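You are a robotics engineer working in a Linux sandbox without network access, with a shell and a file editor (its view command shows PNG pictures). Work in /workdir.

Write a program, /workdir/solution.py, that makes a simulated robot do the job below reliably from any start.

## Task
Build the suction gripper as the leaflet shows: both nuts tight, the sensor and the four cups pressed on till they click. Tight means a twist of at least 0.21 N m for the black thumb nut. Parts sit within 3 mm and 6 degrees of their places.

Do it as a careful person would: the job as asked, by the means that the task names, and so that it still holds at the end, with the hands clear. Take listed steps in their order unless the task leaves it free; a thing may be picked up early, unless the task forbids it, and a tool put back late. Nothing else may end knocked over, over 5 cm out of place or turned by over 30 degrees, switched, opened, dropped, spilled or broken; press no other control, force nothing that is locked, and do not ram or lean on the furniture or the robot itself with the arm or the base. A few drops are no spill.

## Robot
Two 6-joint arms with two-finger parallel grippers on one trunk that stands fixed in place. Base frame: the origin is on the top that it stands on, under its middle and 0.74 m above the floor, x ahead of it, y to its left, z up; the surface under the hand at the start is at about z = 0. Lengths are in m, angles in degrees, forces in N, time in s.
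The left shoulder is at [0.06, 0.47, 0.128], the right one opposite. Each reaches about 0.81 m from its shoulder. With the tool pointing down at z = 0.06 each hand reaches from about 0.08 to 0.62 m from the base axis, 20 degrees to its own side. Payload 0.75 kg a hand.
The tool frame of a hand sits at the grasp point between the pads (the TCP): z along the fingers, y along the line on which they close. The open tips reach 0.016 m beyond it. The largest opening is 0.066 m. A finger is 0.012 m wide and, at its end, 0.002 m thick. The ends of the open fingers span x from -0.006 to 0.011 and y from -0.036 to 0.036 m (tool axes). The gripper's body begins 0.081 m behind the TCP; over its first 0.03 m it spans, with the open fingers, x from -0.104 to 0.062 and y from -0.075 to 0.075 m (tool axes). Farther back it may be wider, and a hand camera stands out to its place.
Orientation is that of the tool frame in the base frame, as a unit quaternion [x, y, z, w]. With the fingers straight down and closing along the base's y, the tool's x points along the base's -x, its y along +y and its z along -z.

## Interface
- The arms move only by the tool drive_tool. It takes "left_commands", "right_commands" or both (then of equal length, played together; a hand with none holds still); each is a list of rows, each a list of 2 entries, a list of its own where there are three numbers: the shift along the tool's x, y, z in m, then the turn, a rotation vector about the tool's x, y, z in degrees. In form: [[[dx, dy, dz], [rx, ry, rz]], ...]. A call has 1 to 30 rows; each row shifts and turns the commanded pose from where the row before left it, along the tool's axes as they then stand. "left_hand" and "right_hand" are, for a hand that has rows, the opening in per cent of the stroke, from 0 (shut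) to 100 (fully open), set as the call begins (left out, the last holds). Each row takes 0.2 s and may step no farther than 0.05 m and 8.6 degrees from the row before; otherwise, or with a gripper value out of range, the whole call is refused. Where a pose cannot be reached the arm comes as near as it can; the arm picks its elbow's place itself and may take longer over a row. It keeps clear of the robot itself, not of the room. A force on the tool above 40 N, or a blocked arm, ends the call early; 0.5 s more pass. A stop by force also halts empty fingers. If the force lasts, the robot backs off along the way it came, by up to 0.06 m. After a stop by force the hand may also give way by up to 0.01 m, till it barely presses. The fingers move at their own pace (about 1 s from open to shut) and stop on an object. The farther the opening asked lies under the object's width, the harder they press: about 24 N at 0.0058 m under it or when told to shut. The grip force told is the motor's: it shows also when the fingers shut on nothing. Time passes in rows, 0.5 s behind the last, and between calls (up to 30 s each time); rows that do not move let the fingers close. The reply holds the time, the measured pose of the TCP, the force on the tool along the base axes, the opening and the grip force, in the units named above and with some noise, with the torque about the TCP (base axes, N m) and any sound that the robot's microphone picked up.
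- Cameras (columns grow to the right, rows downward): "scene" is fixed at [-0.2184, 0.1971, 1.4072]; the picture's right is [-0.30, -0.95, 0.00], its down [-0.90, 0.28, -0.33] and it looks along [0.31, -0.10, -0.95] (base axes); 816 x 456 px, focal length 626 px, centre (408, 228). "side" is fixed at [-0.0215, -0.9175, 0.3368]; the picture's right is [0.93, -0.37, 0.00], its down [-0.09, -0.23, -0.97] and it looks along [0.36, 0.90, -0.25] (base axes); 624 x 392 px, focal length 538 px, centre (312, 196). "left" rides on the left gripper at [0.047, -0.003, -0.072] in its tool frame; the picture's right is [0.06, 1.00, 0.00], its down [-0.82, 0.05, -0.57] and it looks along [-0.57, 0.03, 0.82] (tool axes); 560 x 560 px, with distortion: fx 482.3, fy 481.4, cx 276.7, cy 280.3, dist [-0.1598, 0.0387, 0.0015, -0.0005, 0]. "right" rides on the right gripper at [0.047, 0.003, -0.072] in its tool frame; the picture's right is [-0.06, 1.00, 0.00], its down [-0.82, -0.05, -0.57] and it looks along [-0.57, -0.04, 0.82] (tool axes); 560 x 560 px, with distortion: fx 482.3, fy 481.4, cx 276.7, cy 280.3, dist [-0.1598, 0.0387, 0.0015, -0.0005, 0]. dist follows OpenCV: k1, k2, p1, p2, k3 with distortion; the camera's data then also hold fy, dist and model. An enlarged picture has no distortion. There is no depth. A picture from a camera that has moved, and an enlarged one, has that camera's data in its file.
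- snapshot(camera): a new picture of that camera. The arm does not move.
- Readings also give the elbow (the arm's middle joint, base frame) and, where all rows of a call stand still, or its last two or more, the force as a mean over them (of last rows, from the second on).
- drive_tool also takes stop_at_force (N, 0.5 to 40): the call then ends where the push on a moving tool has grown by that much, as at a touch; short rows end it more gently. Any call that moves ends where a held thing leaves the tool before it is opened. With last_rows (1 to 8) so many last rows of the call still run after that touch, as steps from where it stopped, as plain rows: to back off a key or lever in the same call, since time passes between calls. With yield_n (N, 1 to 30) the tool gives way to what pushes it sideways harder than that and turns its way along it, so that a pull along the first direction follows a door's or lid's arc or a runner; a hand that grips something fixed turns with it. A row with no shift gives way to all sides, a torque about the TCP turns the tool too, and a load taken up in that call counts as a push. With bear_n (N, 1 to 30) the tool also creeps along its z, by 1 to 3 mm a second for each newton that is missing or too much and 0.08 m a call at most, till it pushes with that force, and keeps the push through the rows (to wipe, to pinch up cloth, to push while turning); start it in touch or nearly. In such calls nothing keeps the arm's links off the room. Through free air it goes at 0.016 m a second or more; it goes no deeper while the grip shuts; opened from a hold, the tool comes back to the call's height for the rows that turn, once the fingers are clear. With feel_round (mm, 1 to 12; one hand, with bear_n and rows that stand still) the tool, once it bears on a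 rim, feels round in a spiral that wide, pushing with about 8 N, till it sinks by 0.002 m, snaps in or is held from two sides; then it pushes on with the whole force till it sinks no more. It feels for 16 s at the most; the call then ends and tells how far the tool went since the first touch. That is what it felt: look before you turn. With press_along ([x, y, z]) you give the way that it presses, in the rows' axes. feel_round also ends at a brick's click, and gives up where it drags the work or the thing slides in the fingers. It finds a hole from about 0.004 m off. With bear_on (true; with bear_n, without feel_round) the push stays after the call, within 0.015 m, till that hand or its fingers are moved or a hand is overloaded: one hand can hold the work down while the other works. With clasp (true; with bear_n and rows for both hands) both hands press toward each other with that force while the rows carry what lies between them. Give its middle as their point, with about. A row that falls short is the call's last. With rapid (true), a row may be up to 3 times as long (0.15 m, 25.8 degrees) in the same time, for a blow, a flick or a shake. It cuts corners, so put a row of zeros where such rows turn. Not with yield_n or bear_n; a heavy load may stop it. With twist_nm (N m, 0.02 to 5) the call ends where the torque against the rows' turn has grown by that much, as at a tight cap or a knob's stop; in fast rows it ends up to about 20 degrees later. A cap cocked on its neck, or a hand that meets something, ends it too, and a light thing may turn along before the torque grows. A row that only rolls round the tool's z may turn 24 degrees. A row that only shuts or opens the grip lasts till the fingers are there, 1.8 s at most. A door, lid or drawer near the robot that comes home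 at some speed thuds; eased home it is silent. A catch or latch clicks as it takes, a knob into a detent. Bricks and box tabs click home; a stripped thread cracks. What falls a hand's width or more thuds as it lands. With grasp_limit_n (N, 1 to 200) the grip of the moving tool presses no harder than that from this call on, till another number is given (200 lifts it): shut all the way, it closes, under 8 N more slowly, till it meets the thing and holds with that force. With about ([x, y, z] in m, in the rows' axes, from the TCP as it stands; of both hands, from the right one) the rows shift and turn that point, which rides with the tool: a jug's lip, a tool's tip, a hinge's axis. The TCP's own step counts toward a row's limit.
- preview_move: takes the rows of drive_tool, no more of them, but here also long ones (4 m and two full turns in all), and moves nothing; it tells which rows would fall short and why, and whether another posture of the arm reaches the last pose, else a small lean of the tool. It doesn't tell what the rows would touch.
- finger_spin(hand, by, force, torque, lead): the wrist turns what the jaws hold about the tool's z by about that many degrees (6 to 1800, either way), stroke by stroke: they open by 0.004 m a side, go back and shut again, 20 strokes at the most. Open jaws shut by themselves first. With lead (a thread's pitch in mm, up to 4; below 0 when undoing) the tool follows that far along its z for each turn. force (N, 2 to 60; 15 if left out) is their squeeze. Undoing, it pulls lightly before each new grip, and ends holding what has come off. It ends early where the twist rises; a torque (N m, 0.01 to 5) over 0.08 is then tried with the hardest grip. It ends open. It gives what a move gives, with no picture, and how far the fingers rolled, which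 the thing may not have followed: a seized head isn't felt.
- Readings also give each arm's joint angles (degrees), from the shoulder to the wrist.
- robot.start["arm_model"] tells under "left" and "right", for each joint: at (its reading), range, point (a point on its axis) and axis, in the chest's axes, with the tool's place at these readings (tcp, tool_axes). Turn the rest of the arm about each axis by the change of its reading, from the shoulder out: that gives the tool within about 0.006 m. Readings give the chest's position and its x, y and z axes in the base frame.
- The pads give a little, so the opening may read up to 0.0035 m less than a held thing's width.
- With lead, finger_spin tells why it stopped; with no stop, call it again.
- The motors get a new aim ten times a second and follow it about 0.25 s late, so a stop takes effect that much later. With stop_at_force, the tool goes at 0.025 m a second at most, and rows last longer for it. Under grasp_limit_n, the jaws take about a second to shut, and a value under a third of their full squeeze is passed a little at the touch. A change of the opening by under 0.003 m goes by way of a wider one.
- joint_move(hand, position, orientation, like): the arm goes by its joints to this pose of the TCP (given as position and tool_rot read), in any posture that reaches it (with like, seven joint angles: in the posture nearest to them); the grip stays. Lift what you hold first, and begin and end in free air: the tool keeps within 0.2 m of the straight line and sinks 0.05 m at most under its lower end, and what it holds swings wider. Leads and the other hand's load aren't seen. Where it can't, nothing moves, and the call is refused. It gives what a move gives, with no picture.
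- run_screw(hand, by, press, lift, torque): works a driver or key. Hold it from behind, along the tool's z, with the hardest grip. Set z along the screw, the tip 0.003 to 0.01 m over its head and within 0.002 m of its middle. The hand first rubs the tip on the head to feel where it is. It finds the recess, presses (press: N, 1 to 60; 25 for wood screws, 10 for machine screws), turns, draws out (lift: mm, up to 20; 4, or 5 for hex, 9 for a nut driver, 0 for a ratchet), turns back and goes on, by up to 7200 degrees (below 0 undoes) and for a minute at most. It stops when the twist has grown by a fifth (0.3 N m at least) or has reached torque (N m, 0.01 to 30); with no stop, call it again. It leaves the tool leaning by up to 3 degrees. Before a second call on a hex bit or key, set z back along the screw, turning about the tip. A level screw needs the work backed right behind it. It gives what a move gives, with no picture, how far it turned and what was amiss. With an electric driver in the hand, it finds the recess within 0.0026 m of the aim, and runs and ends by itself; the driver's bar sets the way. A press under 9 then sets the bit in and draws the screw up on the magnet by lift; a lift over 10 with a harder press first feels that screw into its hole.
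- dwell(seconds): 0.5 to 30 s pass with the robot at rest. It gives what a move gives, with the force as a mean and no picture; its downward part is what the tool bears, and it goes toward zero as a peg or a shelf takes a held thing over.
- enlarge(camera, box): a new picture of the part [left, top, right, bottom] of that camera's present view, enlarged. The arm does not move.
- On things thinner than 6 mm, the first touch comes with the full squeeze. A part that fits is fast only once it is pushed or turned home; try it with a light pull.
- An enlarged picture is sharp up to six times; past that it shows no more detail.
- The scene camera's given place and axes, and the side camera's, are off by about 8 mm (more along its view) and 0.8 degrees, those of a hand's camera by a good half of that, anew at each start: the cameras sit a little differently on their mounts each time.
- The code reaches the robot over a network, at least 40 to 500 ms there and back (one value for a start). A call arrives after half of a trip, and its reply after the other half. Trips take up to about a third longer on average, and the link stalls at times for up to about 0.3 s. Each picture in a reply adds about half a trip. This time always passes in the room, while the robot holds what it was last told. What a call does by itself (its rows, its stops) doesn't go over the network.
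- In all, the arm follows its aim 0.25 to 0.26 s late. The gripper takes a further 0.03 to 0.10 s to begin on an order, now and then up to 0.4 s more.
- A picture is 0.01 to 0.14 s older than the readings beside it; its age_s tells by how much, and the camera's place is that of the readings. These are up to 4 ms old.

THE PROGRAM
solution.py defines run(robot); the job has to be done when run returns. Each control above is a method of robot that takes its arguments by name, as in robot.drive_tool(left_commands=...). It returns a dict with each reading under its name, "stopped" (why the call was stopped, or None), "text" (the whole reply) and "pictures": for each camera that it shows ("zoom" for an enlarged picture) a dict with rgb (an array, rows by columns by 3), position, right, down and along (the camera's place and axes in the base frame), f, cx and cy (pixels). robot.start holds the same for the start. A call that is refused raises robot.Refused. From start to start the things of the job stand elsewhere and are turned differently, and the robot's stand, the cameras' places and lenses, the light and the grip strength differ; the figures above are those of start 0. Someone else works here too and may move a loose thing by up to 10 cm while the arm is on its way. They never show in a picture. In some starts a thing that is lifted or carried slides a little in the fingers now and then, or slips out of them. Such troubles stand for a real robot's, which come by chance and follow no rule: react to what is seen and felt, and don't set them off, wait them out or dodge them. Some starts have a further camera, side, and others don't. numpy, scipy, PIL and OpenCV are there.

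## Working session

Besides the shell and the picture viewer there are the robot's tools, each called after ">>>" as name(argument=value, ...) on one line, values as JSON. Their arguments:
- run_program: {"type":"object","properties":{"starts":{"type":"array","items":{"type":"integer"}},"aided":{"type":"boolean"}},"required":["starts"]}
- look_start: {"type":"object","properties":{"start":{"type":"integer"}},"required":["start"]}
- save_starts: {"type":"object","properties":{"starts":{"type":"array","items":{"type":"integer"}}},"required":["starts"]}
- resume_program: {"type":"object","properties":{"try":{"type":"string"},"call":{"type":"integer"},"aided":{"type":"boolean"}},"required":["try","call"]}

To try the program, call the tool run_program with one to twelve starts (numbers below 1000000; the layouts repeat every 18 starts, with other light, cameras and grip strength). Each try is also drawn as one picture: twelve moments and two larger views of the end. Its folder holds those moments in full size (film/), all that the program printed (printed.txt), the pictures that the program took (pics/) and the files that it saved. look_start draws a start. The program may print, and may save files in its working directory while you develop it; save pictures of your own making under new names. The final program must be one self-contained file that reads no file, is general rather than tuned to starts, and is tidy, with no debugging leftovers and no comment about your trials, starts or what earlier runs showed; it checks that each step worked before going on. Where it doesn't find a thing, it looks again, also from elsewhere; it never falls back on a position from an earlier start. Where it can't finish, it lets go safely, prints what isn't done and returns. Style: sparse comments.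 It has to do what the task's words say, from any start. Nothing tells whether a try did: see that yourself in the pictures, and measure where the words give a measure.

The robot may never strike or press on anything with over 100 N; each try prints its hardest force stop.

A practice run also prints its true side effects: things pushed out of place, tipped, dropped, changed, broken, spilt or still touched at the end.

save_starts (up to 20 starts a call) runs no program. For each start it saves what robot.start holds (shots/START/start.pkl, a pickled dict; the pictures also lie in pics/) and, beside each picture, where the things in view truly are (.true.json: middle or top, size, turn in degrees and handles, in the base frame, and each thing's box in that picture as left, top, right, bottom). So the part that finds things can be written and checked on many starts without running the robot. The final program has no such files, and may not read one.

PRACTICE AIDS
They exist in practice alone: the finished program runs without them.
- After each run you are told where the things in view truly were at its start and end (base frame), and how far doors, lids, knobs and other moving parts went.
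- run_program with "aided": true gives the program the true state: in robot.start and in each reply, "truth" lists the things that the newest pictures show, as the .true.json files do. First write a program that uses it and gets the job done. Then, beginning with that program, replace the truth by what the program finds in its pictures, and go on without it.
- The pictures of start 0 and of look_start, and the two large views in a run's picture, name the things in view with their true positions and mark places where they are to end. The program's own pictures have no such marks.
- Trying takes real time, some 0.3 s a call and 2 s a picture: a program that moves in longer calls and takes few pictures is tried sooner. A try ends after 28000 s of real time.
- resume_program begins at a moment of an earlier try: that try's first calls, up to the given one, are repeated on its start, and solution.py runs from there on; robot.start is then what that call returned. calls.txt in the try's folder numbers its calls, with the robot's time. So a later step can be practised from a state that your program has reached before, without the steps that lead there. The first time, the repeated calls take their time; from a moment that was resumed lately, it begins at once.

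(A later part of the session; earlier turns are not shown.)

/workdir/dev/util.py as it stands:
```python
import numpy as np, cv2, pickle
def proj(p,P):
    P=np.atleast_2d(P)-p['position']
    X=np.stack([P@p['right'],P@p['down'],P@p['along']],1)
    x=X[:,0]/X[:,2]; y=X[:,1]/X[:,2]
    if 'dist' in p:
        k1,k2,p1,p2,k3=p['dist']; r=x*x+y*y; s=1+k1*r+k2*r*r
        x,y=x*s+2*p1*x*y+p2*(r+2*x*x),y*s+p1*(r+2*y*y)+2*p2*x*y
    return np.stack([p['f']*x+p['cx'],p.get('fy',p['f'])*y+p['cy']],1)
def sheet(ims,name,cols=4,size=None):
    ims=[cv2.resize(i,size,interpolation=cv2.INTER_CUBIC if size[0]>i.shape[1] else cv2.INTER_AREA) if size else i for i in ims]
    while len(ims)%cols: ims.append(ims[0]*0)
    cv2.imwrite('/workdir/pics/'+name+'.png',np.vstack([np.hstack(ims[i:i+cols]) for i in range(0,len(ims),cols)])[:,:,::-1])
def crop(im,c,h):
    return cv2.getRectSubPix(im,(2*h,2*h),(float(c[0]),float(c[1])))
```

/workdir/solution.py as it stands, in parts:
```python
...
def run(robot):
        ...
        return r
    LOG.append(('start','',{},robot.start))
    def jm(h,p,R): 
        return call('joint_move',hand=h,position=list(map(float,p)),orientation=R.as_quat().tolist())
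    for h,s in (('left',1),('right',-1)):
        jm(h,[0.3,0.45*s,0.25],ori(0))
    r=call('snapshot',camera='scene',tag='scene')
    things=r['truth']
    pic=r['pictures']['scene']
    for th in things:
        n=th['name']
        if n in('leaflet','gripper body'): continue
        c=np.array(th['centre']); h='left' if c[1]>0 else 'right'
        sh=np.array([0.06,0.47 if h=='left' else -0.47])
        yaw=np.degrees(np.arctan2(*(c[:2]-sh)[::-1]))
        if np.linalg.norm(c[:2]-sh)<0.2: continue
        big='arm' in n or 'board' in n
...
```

View /workdir/pics/a.png

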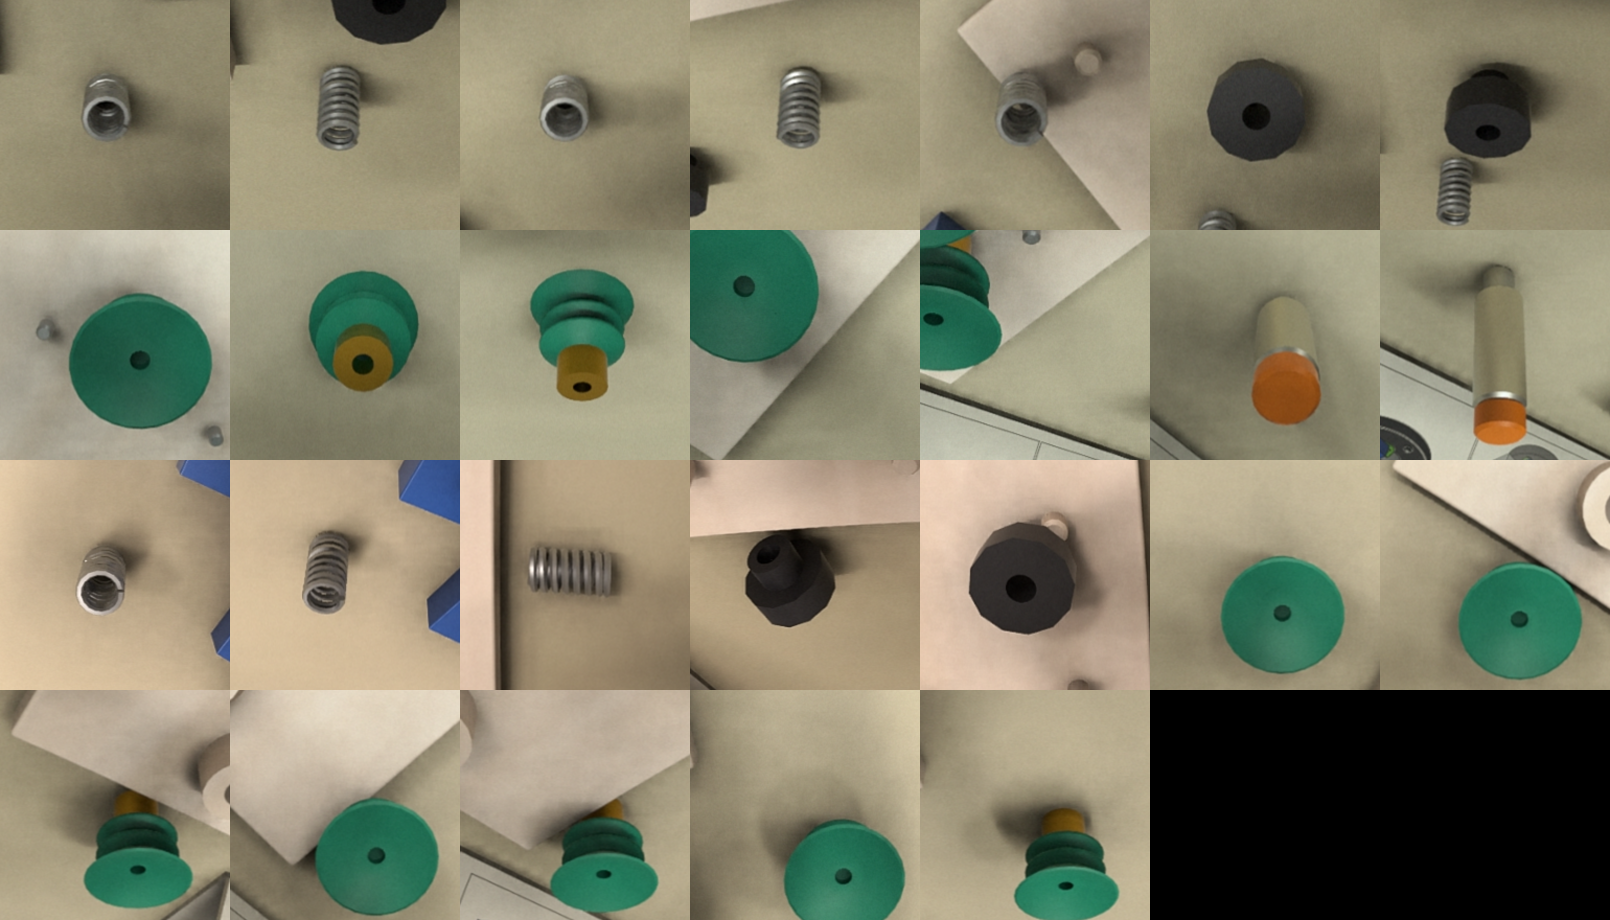

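```bash
cd /workdir/dev; cat > p0_head.py <<'E'
"""Builds the suction gripper of the leaflet: cross arms, thumb nuts, sensor, springs, cups.

Parts are found in the scene camera, measured in the hand cameras by fitting edge models, and moved
with a friction- and sag-compensated joint model that the same pictures keep calibrated.
"""
import itertools

import cv2
import numpy as np
from scipy import ndimage, optimize
from scipy.spatial.transform import Rotation

MM = 0.001
DEG = np.pi / 180
X, Y, Z = np.eye(3)
E
cat > p1_geom.py <<'E'


# ---------------------------------------------------------------- geometry

def unit(v):
    return v / np.maximum(np.linalg.norm(v, axis=-1, keepdims=True), 1e-12)


def turn(vector):
    return cv2.Rodrigues(np.asarray(vector, float))[0]


def turn_vector(R):
    return Rotation.from_matrix(R).as_rotvec()


def pose(R=None, p=(0, 0, 0)):
    T = np.eye(4)
    if R is not None:
        T[:3, :3] = R
    T[:3, 3] = p
    return T


def shift(x=0.0, y=0.0, z=0.0):
    return pose(p=(x, y, z))


def inverse(T):
    return pose(T[:3, :3].T, -T[:3, :3].T @ T[:3, 3])


def apply(T, points):
    return np.asarray(points) @ T[:3, :3].T + T[:3, 3]


def nudge(T, x, about=None):
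    """T shifted by x[:3] and turned by x[3:] about a point, all in the outer frame."""
    about = T[:3, 3] if about is None else about
    R = turn(x[3:6])
    return pose(R, about - R @ about + x[:3]) @ T


def difference(A, B):
    """The nudge that takes B to A."""
    return np.r_[A[:3, 3] - B[:3, 3], turn_vector(A[:3, :3] @ B[:3, :3].T)]


def heading(angle):
    return np.array([np.cos(angle), np.sin(angle), 0.0])


def bearing(v):
    return np.arctan2(v[1], v[0])


def wrap(angle, period=2 * np.pi):
    return (angle + period / 2) % period - period / 2


def angle_between(a, b):
    return np.arccos(np.clip(unit(a) @ unit(b), -1, 1))


class Solids:
    """Convex solids, each the intersection of half-spaces n.p <= d."""

    def __init__(self, planes=()):
        self.planes = list(planes)

    def moved(self, T):
        return Solids(plane @ inverse(T) for plane in self.planes)

    def __add__(self, other):
        return Solids(self.planes + other.planes)

    def table(self):
        sizes = [len(p) for p in self.planes]
        return np.vstack(self.planes), np.cumsum([0] + sizes[:-1])

    def distance(self, points):
        """A lower bound of each point's distance; below zero inside."""
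        if not self.planes:
            return np.full(len(points), np.inf)
        planes, starts = self.table()
        return np.maximum.reduceat(planes[:, :3] @ points.T + planes[:, 3:], starts).min(0)

    def hide(self, eye, points, slack=0.25 * MM):
        if not self.planes or not len(points):
            return np.zeros(len(points), bool)
        planes, starts = self.table()
        height = (planes[:, :3] @ eye + planes[:, 3] + slack)[:, None].astype(np.float32)
        rate = planes[:, :3].astype(np.float32) @ (points - eye).T.astype(np.float32)
        rate[rate == 0] = 1e-12
        t = -height / rate
        enter = np.maximum.reduceat(np.where(rate < 0, t, 0), starts)
        leave = np.minimum.reduceat(np.where(rate > 0, t, 1), starts)
        return (np.maximum(enter, 0) < np.minimum(leave, 1)).any(0)


def box_planes(lo, hi):
    return np.vstack([np.c_[np.eye(3), -np.array(hi)], np.c_[-np.eye(3), np.array(lo)]])


def cone_planes(x, y, r0, z0, r1, z1, sides=16):
    a = np.arange(sides) * 2 * np.pi / sides
    slope = (r1 - r0) / (z1 - z0)
    n = np.c_[np.cos(a), np.sin(a), np.full(sides, -slope)]
    d = (r0 - slope * z0) - max(r0, r1) * (1 - np.cos(np.pi / sides)) + n[:, 0] * x + n[:, 1] * y
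    walls = np.c_[n, -d] / np.hypot(1, slope)
    return np.vstack([walls, [0, 0, 1, -z1], [0, 0, -1, z0]])


class Model:
    """The edges and solids of a rigid thing; its measures are given in mm."""

    def __init__(self, spacing=2.0):
        self.spacing = spacing
        self.points = np.zeros((0, 3))
        self.tangents = np.zeros((0, 3))
        self.flanks = []
        self.solids = Solids()

    def add(self, points, tangents):
        self.points = np.vstack([self.points, points * MM])
        self.tangents = np.vstack([self.tangents, np.broadcast_to(tangents, points.shape)])

    def line(self, a, b):
        a, b = np.array(a, float), np.array(b, float)
        n = max(1, round(np.linalg.norm(b - a) / self.spacing))
        self.add(a + np.outer((np.arange(n) + 0.5) / n, b - a), unit(b - a))

    def ring(self, r, z, x=0, y=0):
        n = max(10, round(2 * np.pi * r / self.spacing))
        a = np.arange(n) * 2 * np.pi / n
        c, s = np.cos(a), np.sin(a)
        self.add(np.c_[x + r * c, y + r * s, z + 0 * a], np.c_[-s, c, 0 * a])

    def box(self, lo, hi, edges=True):
        self.solids.planes.append(box_planes(np.array(lo) * MM, np.array(hi) * MM))
        corners = list(itertools.product(*zip(lo, hi)))
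        for a, b in itertools.combinations(corners, 2):
            if edges and sum(i != j for i, j in zip(a, b)) == 1:
                self.line(a, b)

    def lathe(self, profile, x=0, y=0, rings=None, sides=16):
        """A turned solid through the (radius, height) points of the profile."""
        for (r0, z0), (r1, z1) in zip(profile, profile[1:]):
            if z1 > z0:
                flank = np.array([x, y, r0, z0, r1, z1]) * MM
                self.flanks.append(flank)
                self.solids.planes.append(cone_planes(*flank, sides))
        for i in range(len(profile)) if rings is None else rings:
            self.ring(*profile[i], x, y)

    def outline(self, eye):
        """Edge points and their tangents as seen from eye, hidden ones included."""
        points, tangents = [self.points], [self.tangents]
        for x, y, r0, z0, r1, z1 in self.flanks:
            away = eye[:2] - (x, y)
            cosine = (r0 + (r1 - r0) * (eye[2] - z0) / (z1 - z0)) / max(np.hypot(*away), 1e-9)
            if abs(cosine) < 1:
                n = max(1, round((z1 - z0) / MM / self.spacing))
                for side in (-1, 1):
                    out = heading(bearing(away) + side * np.arccos(cosine))
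                    a, b = r0 * out + (x, y, z0), r1 * out + (x, y, z1)
                    points.append(a + np.outer((np.arange(n) + 0.5) / n, b - a))
                    tangents.append(np.tile(unit(b - a), (n, 1)))
        return np.vstack(points), np.vstack(tangents)
E
cat > v0.py <<'E'
# first rough vision tools, for measuring
exec(open('/workdir/dev/p0_head.py').read()); exec(open('/workdir/dev/p1_geom.py').read())
import pickle
class View:
    def __init__(s,pic):
        s.rgb=pic['rgb']; s.h,s.w=s.rgb.shape[:2]
        s.f=np.array([pic['f'],pic.get('fy',pic['f'])]); s.c=np.array([pic['cx'],pic['cy']])-0.5
        s.dist=np.array(pic.get('dist',np.zeros(5)))
        R=np.c_[pic['right'],pic['down'],pic['along']]; u,_,v=np.linalg.svd(R)
        s.T=pose(u@v,pic['position'])
        lab=cv2.cvtColor(s.rgb.astype(np.float32)/255,cv2.COLOR_RGB2Lab)
        s.lab=cv2.GaussianBlur(lab,(0,0),0.8)
        s.gx=cv2.Sobel(s.lab,cv2.CV_32F,1,0,scale=1/8); s.gy=cv2.Sobel(s.lab,cv2.CV_32F,0,1,scale=1/8)
        s.free=np.ones((s.h,s.w),bool)
    def project(s,P):
        xy=P[:,:2]/np.maximum(P[:,2:],1e-3); x,y=xy.T; r=np.minimum(x*x+y*y,1.2)
        k1,k2,p1,p2,_=s.dist; k=1+k1*r+k2*r*r
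        return np.c_[x*k+2*p1*x*y+p2*(r+2*x*x),y*k+p1*(r+2*y*y)+2*p2*x*y]*s.f+s.c
    def inside(s,uv,m=3):
        ok=(uv>m).all(1)&(uv[:,0]<s.w-1-m)&(uv[:,1]<s.h-1-m)
        i=np.where(ok[:,None],uv,0).round().astype(int)
        return ok&s.free[i[:,1],i[:,0]]
    def visible(s,model,T,others=None):
        eye=inverse(T)[:3,3]; P,t=model.outline(eye)
        Pc=apply(T,P); uv=s.project(Pc); ok=s.inside(uv)&(Pc[:,2]>0.01)
        ok[ok]=~model.solids.hide(eye,P[ok])
        if others: ok[ok]=~others.hide(np.zeros(3),Pc[ok])
        d=s.project(apply(T,P+t*1e-4))-uv
        return P,uv,unit(d)[:,::-1]*(1,-1),ok
    def peaks(s,uv,n,reach):
        t=np.arange(-reach-1,reach+1.1,1.0)
        g=(uv[:,None]+n[:,None]*t[None,:,None]).astype(np.float32)
        gx=cv2.remap(s.gx,g[...,0],g[...,1],cv2.INTER_LINEAR); gy=cv2.remap(s.gy,g[...,0],g[...,1],cv2.INTER_LINEAR)
        a=np.linalg.norm(gx*n[:,None,None,0]+gy*n[:,None,None,1],axis=2)
        b=np.linalg.norm(gx*n[:,None,None,1]-gy*n[:,None,None,0],axis=2)
        l,m,r=a[:,:-2],a[:,1:-1],a[:,2:]
        pk=(m>=l)&(m>r)&(m>0.7)&(b[:,1:-1]<0.6*m)
        off=t[1:-1]+0.5*(l-r)/np.minimum(l-2*m+r,-1e-6)
        return np.where(pk,off,0),np.where(pk,m/(m+3),0)
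    def match(s,uv,n,sig):
        off,st=s.peaks(uv,n,int(np.ceil(2.5*sig)))
        sc=st*np.exp(-0.5*(off/sig)**2); i=sc.argmax(1); k=np.arange(len(i))
        return off[k,i],sc[k,i]
    def search(s,uv,n,reach):
        sc=0.5
        lab=cv2.GaussianBlur(cv2.resize(s.lab,None,fx=sc,fy=sc,interpolation=cv2.INTER_AREA),(0,0),0.8)
        gx=cv2.Sobel(lab,cv2.CV_32F,1,0,scale=1/8); gy=cv2.Sobel(lab,cv2.CV_32F,0,1,scale=1/8)
        xx,yy,xy=(gx*gx).sum(2),(gy*gy).sum(2),(gx*gy).sum(2); m=xx+yy+9
        r=int(reach*sc); C=np.pad((xx-yy)/m,r); S=np.pad(2*xy/m,r)
        acc=np.zeros((2*r+1,2*r+1),np.float32)
        for (u,v),(a,b) in zip((uv*sc).astype(int),n):
            acc+=(a*a-b*b)*C[v:v+2*r+1,u:u+2*r+1]+2*a*b*S[v:v+2*r+1,u:u+2*r+1]
        j,i=np.unravel_index(acc.argmax(),acc.shape)
        return np.array([i-r,j-r])/sc,acc.max()/len(uv)
def fit(v,model,T,sigs=(6,6,4,4,2.5,2.5,1.5,1.5,1,1),prior=(0.02,0.1),others=None):
    x=np.zeros(6); W=np.diag(1/np.repeat(prior,3)**2)
    for sig in sigs:
        Tk=nudge(T,x); P,uv,n,ok=v.visible(model,Tk,others); P,uv,n=P[ok],uv[ok],n[ok]
        off,w=v.match(uv,n,sig)
        J=np.stack([((v.project(apply(nudge(T,x+e*1e-5),P))-uv)*n).sum(1)/1e-5 for e in np.eye(6)],1)
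        w=w/sig**2
        x=x+np.linalg.solve(J.T@(J*w[:,None])+W,J.T@(w*off)-W@x)
    return nudge(T,x),float(np.mean(w*sig**2))
def draw(v,items,scale=1,img=None):
    img=cv2.resize(v.rgb,None,fx=scale,fy=scale,interpolation=cv2.INTER_CUBIC) if img is None else img
    for model,T in items:
        P,uv,n,ok=v.visible(model,T)
        for u in (uv[ok]+0.5)*scale-0.5: cv2.circle(img,tuple((u*16).round().astype(int)),12 if scale<2 else 16,(255,0,0),-1,cv2.LINE_AA,4)
    return img
E
cat > geo1.py <<'E'
from v0 import *
from util import sheet
G=dict(dh=18.,hr=25.,b0=38.,b1=56.,bw=25.,sx=70.,st=87.,sr=3.8,kr=13.,ki=6.6,kt=71.,rh=4.,r0=45.,r1=51.,r2=89.,r3=95.)
def body(g,sp=2.5):
    m=Model(sp)
    m.lathe([(70,0),(70,g['dh'])],sides=48); m.lathe([(g['hr'],g['dh']),(g['hr'],g['b0'])],rings=[0])
    m.box((-100,-g['bw'],g['b0']),(100,g['bw'],g['b1']))
    m.lathe([(g['kr'],g['b1']),(g['kr'],g['kt'])]); m.ring(g['ki'],g['kt'])
    for s in(-1,1):
        m.lathe([(g['sr'],g['b1']),(g['sr'],g['st'])],s*g['sx'],0,rings=[1])
        for a,b in(('r0','r1'),('r2','r3')):
            lo,hi=sorted((s*g[a],s*g[b])); m.box((lo,-g['bw'],g['b1']),(hi,g['bw'],g['b1']+g['rh']))
    return m
if __name__=='__main__':
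    L=pickle.load(open('../runs/003_start0/log.pkl','rb'))
    TB=pose(turn(Z*-5*DEG),(0.291,0.017,0)); m=body(G); ims=[]; out=[]
    for n,t,k,r in L:
        if t!='view': continue
        v=View(r['pictures']['left'])
        v.free=~cv2.dilate((ndimage.binary_opening(v.lab[...,0]<22,iterations=4)&(np.abs(np.arange(560)-280)>140)[None]&(np.arange(560)>150)[:,None]).astype(np.uint8),np.ones((7,7)))>254
        T=inverse(v.T)@TB
        P,uv,nn,ok=v.visible(m,T); d,sc=v.search(uv[ok],nn[ok],60)
        T=nudge(T,np.r_[0,0,0,-d[1]/480,d[0]/480,0],np.zeros(3))
        T,q=fit(v,m,T); print(d,round(sc,2),round(q,2),np.round(difference(TB@inverse(T),v.T)/np.repeat([MM,DEG],3),1))
        ims.append(draw(v,[(m,T)])); out.append((v,T))
    sheet([ims[i] for i in(0,2,5,9,11,12)],'a',3)
    pickle.dump([T for v,T in out],open('T1.pkl','wb'))
E
time python3 geo1.py
```

```text
[-20.  -4.] 0.37 0.34 [13.2  0.7 -6.2  0.1  1.5 -0.5]
[-6.  8.] 0.34 0.24 [-7.4  1.4 -9.9 -0.2 -2.5  0.7]
[-8.  6.] 0.44 0.34 [  3.6  -0.4 -10.7  -0.5   0.1   0. ]
[-2.  6.] 0.46 0.32 [ 4.5  0.  -9.1 -0.3  1.1 -0.3]
[-8.  6.] 0.35 0.22 [-5.7  6.1 -9.2 -0.8 -2.  -0.4]
[-8.  0.] 0.34 0.22 [-15.8   5.1 -13.8   0.2  -4.8  -0.4]
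[  8. -14.] 0.31 0.35 [11.  -0.5 -9.6  2.1  1.8  0.8]
[ 6. -8.] 0.4 0.3 [-1.8  3.6 -2.3  0.3 -0.2 -0.6]
[2. 2.] 0.57 0.4 [-3.2 -0.1 -6.   0.4  0.   0.1]
[ 0. 12.] 0.27 0.17 [-4.4 -7.7 -5.   2.  -0.9  1. ]
[0. 8.] 0.23 0.16 [-4.1 -5.4 -3.2  1.6 -1.2  0.8]
[2. 4.] 0.3 0.24 [-10.3 -10.3  -3.6   0.7  -1.4   2.2]
[6. 2.] 0.3 0.24 [ 5.2 -5.1 -9.2 -0.3 -1.5  0.1]
[ 8. -2.] 0.44 0.4 [ 17.4   0.5 -10.    0.5   3.7  -0. ]
[-4. 12.] 0.45 0.33 [-0.4 -3.  -5.7 -0.5 -0.8 -0.4]
[-14.   2.] 0.4 0.34 [ 5.8  3.9 -9.1 -0.4  0.   0. ]
real	0m5.485s
user	0m5.944s
sys	0m2.416s
```

View /workdir/pics/a.png

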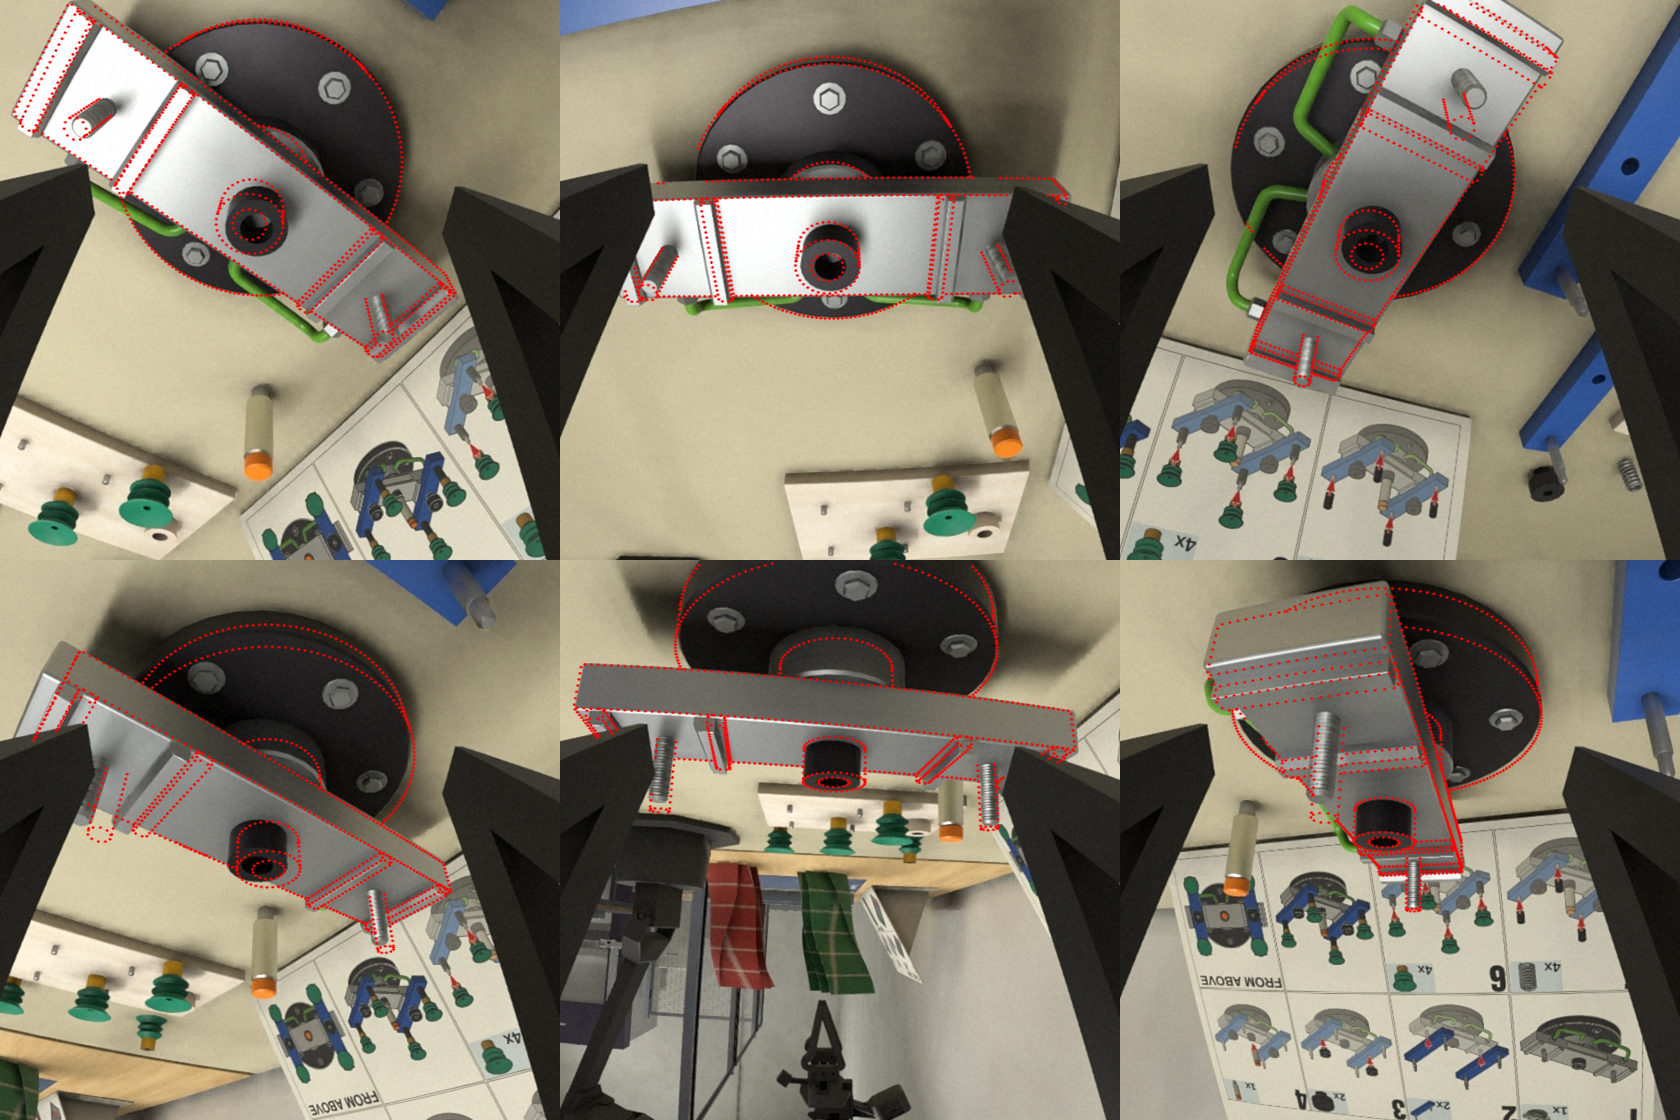

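```bash
cd /workdir; cat > solution.py <<'E'
import numpy as np, cv2, time, pickle
from scipy.spatial.transform import Rotation as Rot
LOG=[]
def ori(yaw,tilt=0):
    return Rot.from_euler('z',yaw,degrees=True)*Rot.from_quat([0,1,0,0])*Rot.from_euler('y',-tilt,degrees=True)
def proj(p,P):
    P=np.atleast_2d(P)-p['position']
    X=np.stack([P@p['right'],P@p['down'],P@p['along']],1)
    x=X[:,0]/X[:,2]; y=X[:,1]/X[:,2]
    r=x*x+y*y; s=1-0.16*r*('dist' in p)
    return np.stack([p['f']*x*s+p['cx'],p['f']*y*s+p['cy']],1)[0],X[0,2]
def run(robot):
    def call(name,tag='',**k):
        try: r=getattr(robot,name)(**k)
        except robot.Refused as e:
            print('refused',name,k,e); return None
        LOG.append((name,tag,k,r))
        return r
    def jm(h,p,R): 
        return call('joint_move',hand=h,position=list(map(float,p)),orientation=R.as_quat().tolist())
    def look(h,c,yaw,tilt,dist,size,tag):
        a=np.radians(yaw); e=np.radians(55-tilt); c=np.array(c)
        cam=c+dist*np.array([-np.cos(a)*np.cos(e),-np.sin(a)*np.cos(e),np.sin(e)])
        R=ori(yaw,tilt); p=cam-R.apply([0.047,0,-0.072])
        if not jm(h,p+[0,0,0.1],R): return
        r=jm(h,p+[0,0,0.004],R)
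        if not r: return
        r=call('snapshot',camera=h,tag='full '+tag); pic=r['pictures'][h]
        uv,z=proj(pic,c); s=size/2/z*pic['f']
        call('enlarge',camera=h,box=[int(uv[0]-s),int(uv[1]-s),int(uv[0]+s),int(uv[1]+s)],tag=tag)
        jm(h,p+[0,0,0.12],R)
    for h,s in (('left',1),('right',-1)):
        jm(h,[0.3,0.45*s,0.25],ori(0))
    look('left',[0.355,0.011,0.06],-95,45,0.17,0.09,'stud')
    look('left',[0.291,0.017,0.045],-95,45,0.17,0.1,'socket')
    look('left',[0.291,0.017,0.03],-95,42,0.2,0.16,'disc')
    look('left',[0.433,0.218,0.028],-50,42,0.2,0.08,'stem')
    look('left',[0.456,0.326,0.014],-15,38,0.19,0.05,'spring')
    look('left',[0.491,0.257,0.011],-35,38,0.2,0.06,'nut')
    jm('left',[0.3,0.45,0.25],ori(0))
    look('right',[0.408,-0.435,0.019],5,38,0.17,0.06,'cupdown')
    look('right',[0.379,-0.119,0.034],85,38,0.19,0.09,'sensor')
    jm('right',[0.3,-0.45,0.3],ori(0))
    r=call('snapshot',camera='side'); pic=r['pictures']['side']
    for th in r['truth']:
        if 'cup' in th['name'] or 'sensor' in th['name']:
            uv,z=proj(pic,th['centre']); call('enlarge',camera='side',box=[int(uv[0]-52),int(uv[1]-32),int(uv[0]+52),int(uv[1]+32)],tag=('side',th))
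    pickle.dump(LOG,open('log.pkl','wb'))
E
```

```text
(no output)
```

>>> run_program(starts=[0], aided=true)

```text
start 0: the program ran to its end; ended at 52 s after 51 calls; force stops 0; side effects: none; picture: runs/005_start0/film.png
truly, at the start (base frame, m): gripper body middle [0.291, 0.017, 0.044], turned -5.0 degrees; blue cross arm middle [0.229, 0.131, 0.028], turned -89.0 degrees; blue cross arm middle [0.363, 0.213, 0.028], turned -86.0 degrees; stem spring middle [0.43, 0.412, 0.014], turned 62.0 degrees; stem spring middle [0.456, 0.326, 0.014], turned -109.0 degrees; stem spring middle [0.259, 0.279, 0.026], turned 18.0 degrees; stem spring middle [0.184, 0.314, 0.014], turned 28.0 degrees; black thumb nut middle [0.491, 0.257, 0.011], turned 106.0 degrees; black thumb nut middle [0.38, 0.431, 0.011], turned -101.0 degrees; green suction cup middle [0.305, -0.306, 0.031], turned -120.0 degrees; green suction cup middle [0.234, -0.39, 0.019], turned -124.0 degrees; green suction cup middle [0.408, -0.435, 0.019], turned -173.0 degrees; green suction cup middle [0.353, -0.231, 0.031], turned -77.0 degrees; sheet sensor middle [0.379, -0.119, 0.034], turned -78.0 degrees; leaflet middle [0.541, -0.052, 0.133], turned -89.0 degrees; spring board middle [0.324, 0.327, 0.012], turned -93.0 degrees
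truly, at the end (base frame, m): gripper body middle [0.291, 0.017, 0.044], turned -5.0 degrees; blue cross arm middle [0.229, 0.131, 0.028], turned -89.0 degrees; blue cross arm middle [0.363, 0.213, 0.028], turned -86.0 degrees; stem spring middle [0.43, 0.412, 0.014], turned 62.0 degrees; stem spring middle [0.456, 0.326, 0.014], turned -109.0 degrees; stem spring middle [0.259, 0.279, 0.026], turned 18.0 degrees; stem spring middle [0.184, 0.314, 0.014], turned 28.0 degrees; black thumb nut middle [0.491, 0.257, 0.011], turned 106.0 degrees; black thumb nut middle [0.38, 0.431, 0.011], turned -101.0 degrees; green suction cup middle [0.305, -0.306, 0.031], turned -120.0 degrees; green suction cup middle [0.234, -0.39, 0.019], turned -124.0 degrees; green suction cup middle [0.408, -0.435, 0.019], turned -173.0 degrees; green suction cup middle [0.353, -0.231, 0.031], turned -77.0 degrees; sheet sensor middle [0.379, -0.119, 0.034], turned -78.0 degrees; spring board middle [0.324, 0.327, 0.012], turned -93.0 degrees; cup board middle [0.323, -0.295, 0.013], turned -92.0 degrees
```

```bash
cd /workdir/dev; cat ../runs/005*/printed.txt; python3 - <<'E'
from util import *
L=pickle.load(open('../runs/005_start0/log.pkl','rb'))
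ims=[]
for n,t,k,r in L:
    if n=='enlarge' and k['camera']!='side': ims.append(r['pictures']['zoom']['rgb'][::-1,::-1]); print(t,r['pictures']['zoom']['f'])
sheet(ims,'a',3)
E
```

```text
stud 1028.8
socket 921.8
disc 661.5
stem 1377.7
spring 2125.1
nut 1857.5
cupdown 1568.2
sensor 1161.3
```

View /workdir/pics/a.png

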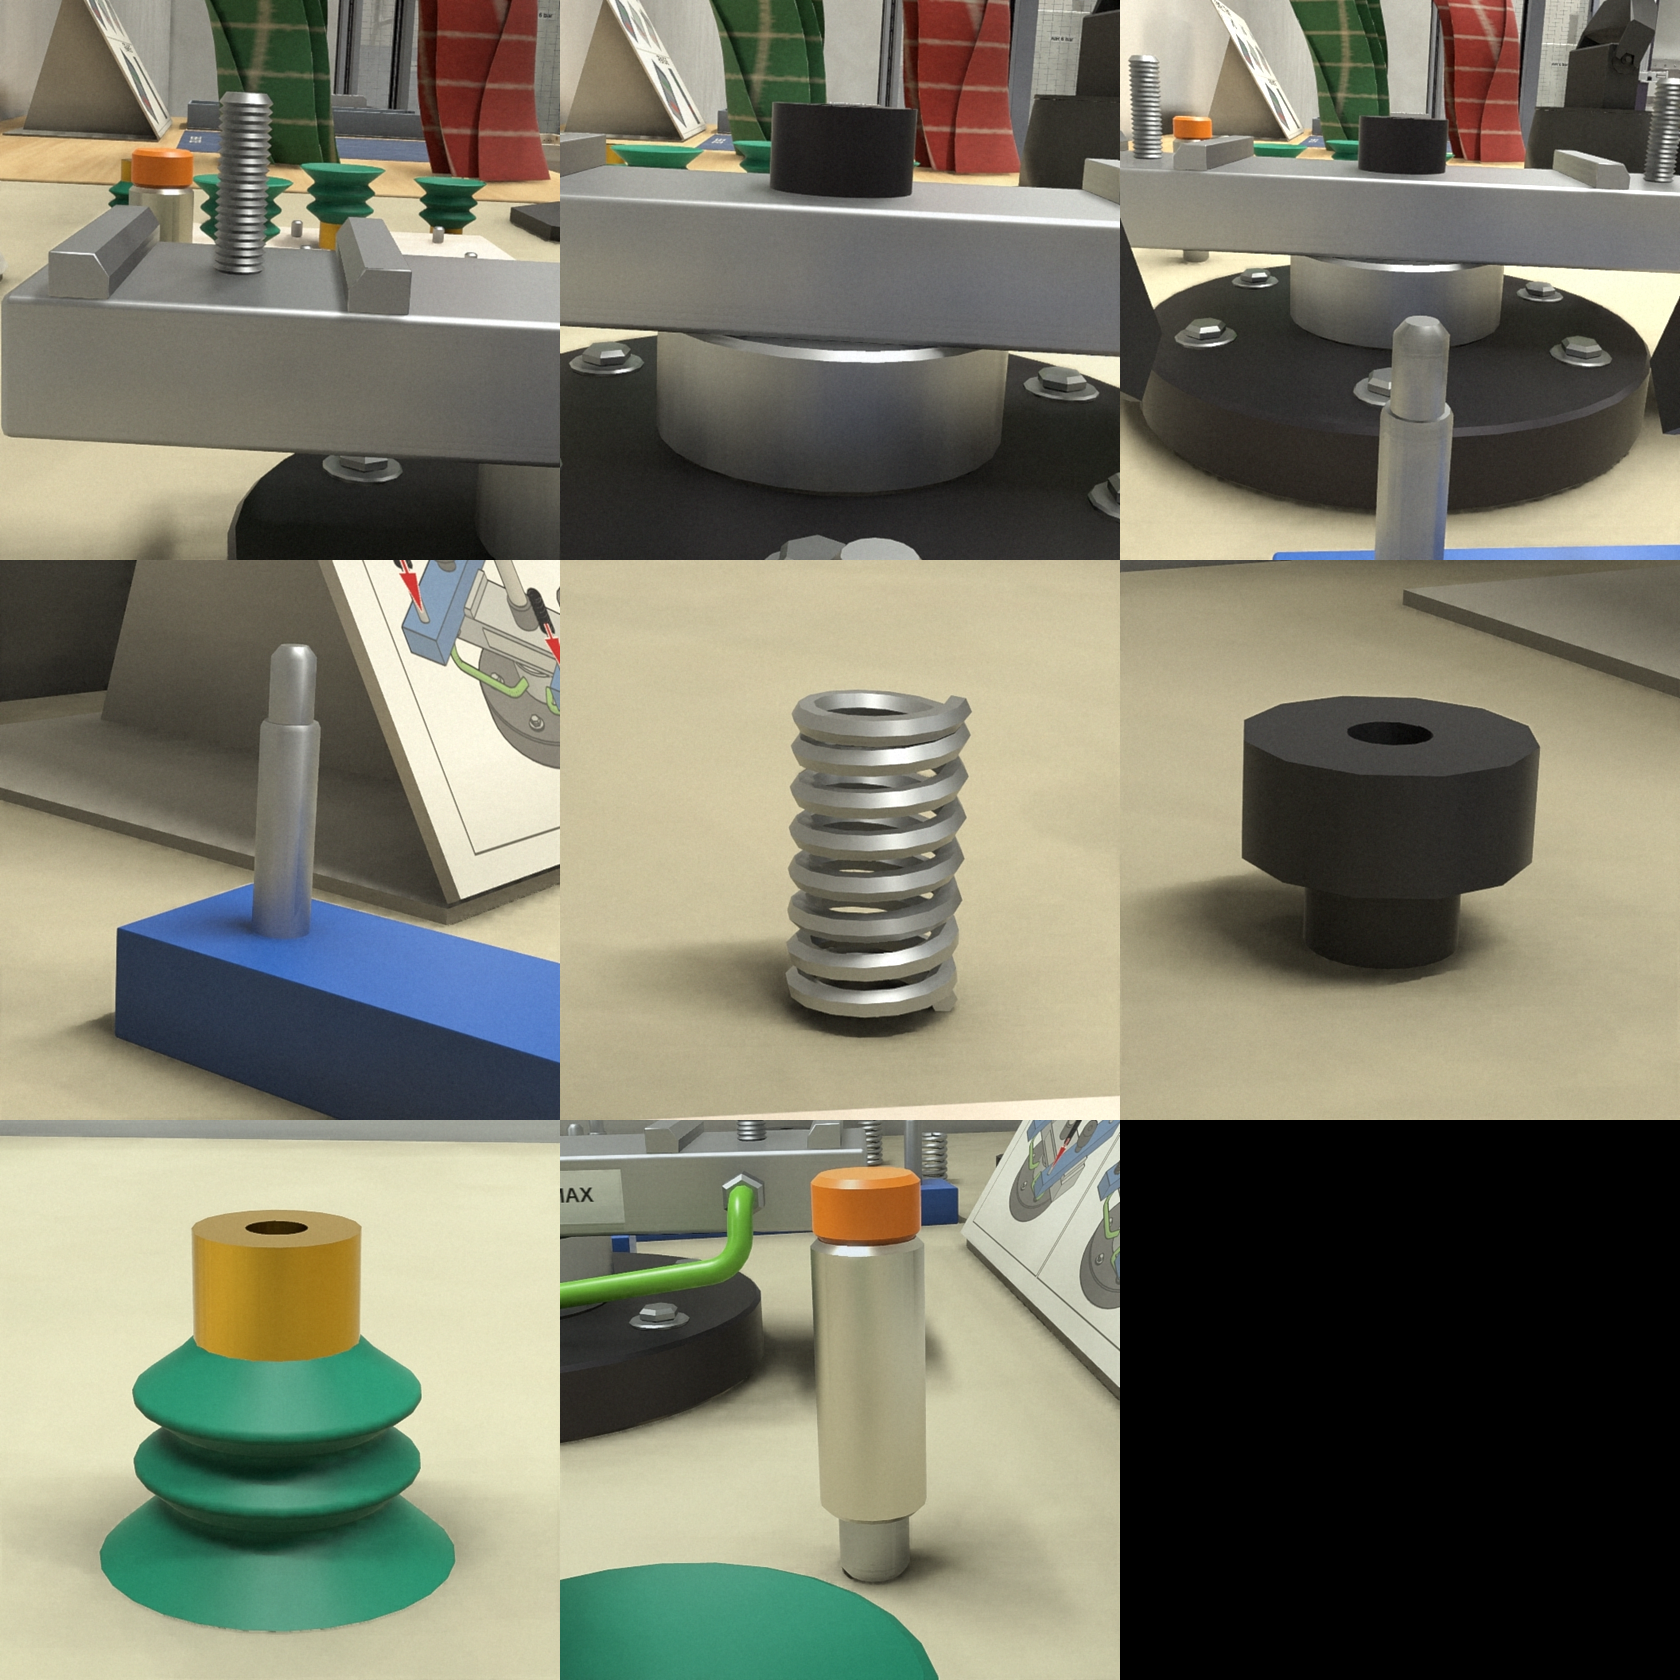

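```bash
cd /workdir/dev; cat > geo2.py <<'E'
from v0 import *
from util import sheet
G=dict(dh=17.,hr=30.,b0=38.,b1=58.,bw=25.,bl=100.,sx=68.,st=87.,sr=3.7,kr=12.,ki=6.5,kt=72.,rh=6.,r0=43.,r1=51.,r2=85.,r3=93.,br=54.,wr=7.,wz=18.)
class M2(Model):
    def line(s,a,b):
        a,b=np.array(a,float),np.array(b,float); L=np.linalg.norm(b-a); n=60 if L>100 else 16 if L>35 else 6 if L>12 else 2
        s.add(a+np.outer((np.arange(n)+.5)/n,b-a),unit(b-a))
    def ring(s,r,z,x=0,y=0):
        n=160 if r>50 else 60 if r>20 else 30 if r>9 else 16
        a=np.arange(n)*2*np.pi/n; c,sn=np.cos(a),np.sin(a)
        s.add(np.c_[x+r*c,y+r*sn,z+0*a],np.c_[-sn,c,0*a])
def body(g):
    m=M2(2.37)
    m.lathe([(70,0),(70,g['dh'])],sides=48); m.lathe([(g['hr'],g['dh']),(g['hr'],g['b0'])],rings=[0])
    m.box((-g['bl'],-g['bw'],g['b0']),(g['bl'],g['bw'],g['b1']))
    m.lathe([(g['kr'],g['b1']),(g['kr'],g['kt'])]); m.ring(g['ki'],g['kt'])
    for k in range(6): m.ring(g['wr'],g['wz'],*(g['br']*heading((30+60*k)*DEG)[:2]))
    for s in(-1,1):
        m.lathe([(g['sr'],g['b1']),(g['sr'],g['st'])],s*g['sx'],0,rings=[]); m.ring(g['sr']-0.7,g['st'],s*g['sx'])
        for a,b,e in(('r0','r1',1),('r3','r2',-1)):
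            lo,hi=sorted((s*g[a],s*g[b])); z=g['b1']; w=g['bw']
            m.box((lo,-w,z),(hi,w,z+g['rh']-2),edges=False)
            lo,hi=sorted((s*g[a],s*(g[b]-2*e))); m.box((lo,-w,z),(hi,w,z+g['rh']),edges=False)
            for x,h in((g[a],0),(g[a],g['rh']),(g[b]-2*e,g['rh']),(g[b],g['rh']-2),(g[b],0)): m.line((s*x,-w,z+h),(s*x,w,z+h))
    return m
def bundle(build,G,views,Ts,sigs,fixed=(),prior=1.5):
    keys=[k for k in G if k not in fixed]; G=dict(G); G0=dict(G); Ts=list(Ts)
    for sig in sigs:
        m=build(G); ms=[build({**G,k:G[k]+1e-3}) for k in keys]
        n=len(keys); H=np.zeros((n+6*len(views),)*2); b=np.zeros(len(H)); qs=[]
        for i,(v,T) in enumerate(zip(views,Ts)):
            P,uv,nn,ok=v.visible(m,T); eye=inverse(T)[:3,3]; uv,nn=uv[ok],nn[ok]
            s=sig*max(1,(v.f[0]/480)**0.5)
            off,w=v.match(uv,nn,s); qs.append(w.mean()); w=w/s**2
            J=np.zeros((len(uv),len(H)))
            for j,mm in enumerate(ms):
                Q=mm.outline(eye)[0]
                if len(Q)==len(P): J[:,j]=((v.project(apply(T,Q[ok]))-uv)*nn).sum(1)/1e-3
            for j,e in enumerate(np.eye(6)): J[:,n+6*i+j]=((v.project(apply(nudge(T,e*1e-6),P[ok]))-uv)*nn).sum(1)/1e-6
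            H+=J.T@(J*w[:,None]); b+=J.T@(w*off)
            H[n+6*i:n+6*i+6,n+6*i:n+6*i+6]+=np.diag(1/np.repeat([0.005,0.02],3)**2)
        H[:n,:n]+=np.eye(n)/prior**2; b[:n]-=np.array([G[k]-G0[k] for k in keys])/prior**2
        x=np.linalg.solve(H,b)
        for j,k in enumerate(keys): G[k]+=x[j]
        Ts=[nudge(T,x[n+6*i:n+6*i+6]) for i,T in enumerate(Ts)]
    return G,Ts,qs
def fingers_mask(v):
    d=ndimage.binary_opening(v.lab[...,0]<24,iterations=4)
    u=np.arange(560); poly=np.zeros((560,560),np.uint8)
    cv2.fillPoly(poly,[np.array([(0,175),(95,155),(103,220),(0,480)]),np.array([(559,215),(450,178),(435,240),(559,540)])],1)
    v.free=poly==0
if __name__=='__main__':
    L=pickle.load(open('../runs/003_start0/log.pkl','rb'))
    TB=pose(turn(Z*-5*DEG),(0.291,0.017,0)); m=body(G); views=[]; Ts=[]
    pics=[r['pictures']['left'] for n,t,k,r in L if t=='view']
    pics+=[list(r['pictures'].values())[0] for n,t,k,r in pickle.load(open('../runs/005_start0/log.pkl','rb')) if t in('full stud','full socket','full disc')]
    for pic in pics:
        v=View(pic); fingers_mask(v)
        T=inverse(v.T)@TB
        T[:3,3]+=v.T[:3,:3].T@[0,0,0.007]
        P,uv,nn,ok=v.visible(m,T); d,sc=v.search(uv[ok],nn[ok],60)
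        T=nudge(T,np.r_[d*T[2,3]/480*0.8,0,0,0,0])
        T,q=fit(v,m,T,sigs=(4,4,4,3,3,2.5,2.5,2,2,1.5),prior=(0.005,0.02)); views.append(v); Ts.append(T)
    G,Ts,qs=bundle(body,G,views,Ts,[3,3,3,2,2,2,1.5,1.5,1.5,1,1,1,1],fixed=('bl',))
    print({k:round(float(x),2) for k,x in G.items()})
    for v,T,q in zip(views,Ts,qs): print(round(q,2),np.round(difference(TB@inverse(T),v.T)/np.repeat([MM,DEG],3),1))
    m=body(G)
    sheet([draw(views[i],[(m,Ts[i])]) for i in(0,2,5,9,11,12)],'a',3)
E
time python3 geo2.py
```

```text
{'dh': 16.02, 'hr': 29.7, 'b0': 38.98, 'b1': 58.98, 'bw': 24.5, 'bl': 100.0, 'sx': 70.27, 'st': 86.58, 'sr': 3.89, 'kr': 11.9, 'ki': 6.36, 'kt': 73.18, 'rh': 5.35, 'r0': 45.33, 'r1': 52.06, 'r2': 85.95, 'r3': 94.04, 'br': 54.25, 'wr': 7.21, 'wz': 18.31}
0.46 [ 5.3 -4.3 -8.1  1.  -0.1  0. ]
0.46 [ 5.8 -4.4 -8.1  1.  -0.1 -0.1]
0.43 [ 0.9 -6.9 -5.3  1.4 -0.3  0.2]
0.5 [-4.6 -3.9 -7.8  0.7 -0.8  0.1]
0.45 [ 6.9 -0.1 -8.7  0.8 -0.  -0.1]
0.44 [ 6.3  3.5 -8.9  0.7  0.1  0.2]
0.49 [ 2.8  6.9 -8.9  0.3  0.   0.2]
0.33 [ 7.1  7.2 -6.3 -0.2  1.7  0.4]
0.52 [-7.  -0.6 -7.9  0.5 -0.9  0.1]
0.4 [ 5.8 -7.2 -5.7  1.2 -0.3  0.1]
0.18 [-1.  -2.6  0.2  0.9 -0.4  0.5]
0.38 [-0.2 -8.6 -3.6 -0.  -0.  -0.1]
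0.4 [ 9.9 -5.2 -3.5 -0.2 -0.1 -0.2]
0.52 [ -1.4   3.4 -11.5  -0.   -0.1  -0. ]
0.41 [-9.  -1.  -8.8 -1.  -2.6 -0.4]
0.48 [ 5.1 -4.  -8.3  1.1 -0.1  0. ]
0.26 [ 2.4 -7.9 -0.7  0.9 -0.1 -1.6]
0.27 [-10.9  -5.9  -0.3   0.8  -0.3   3.7]
0.34 [-5.2 -6.8 -1.7  0.6  0.2  1.4]
real	0m11.199s
user	0m17.949s
sys	0m2.152s
```

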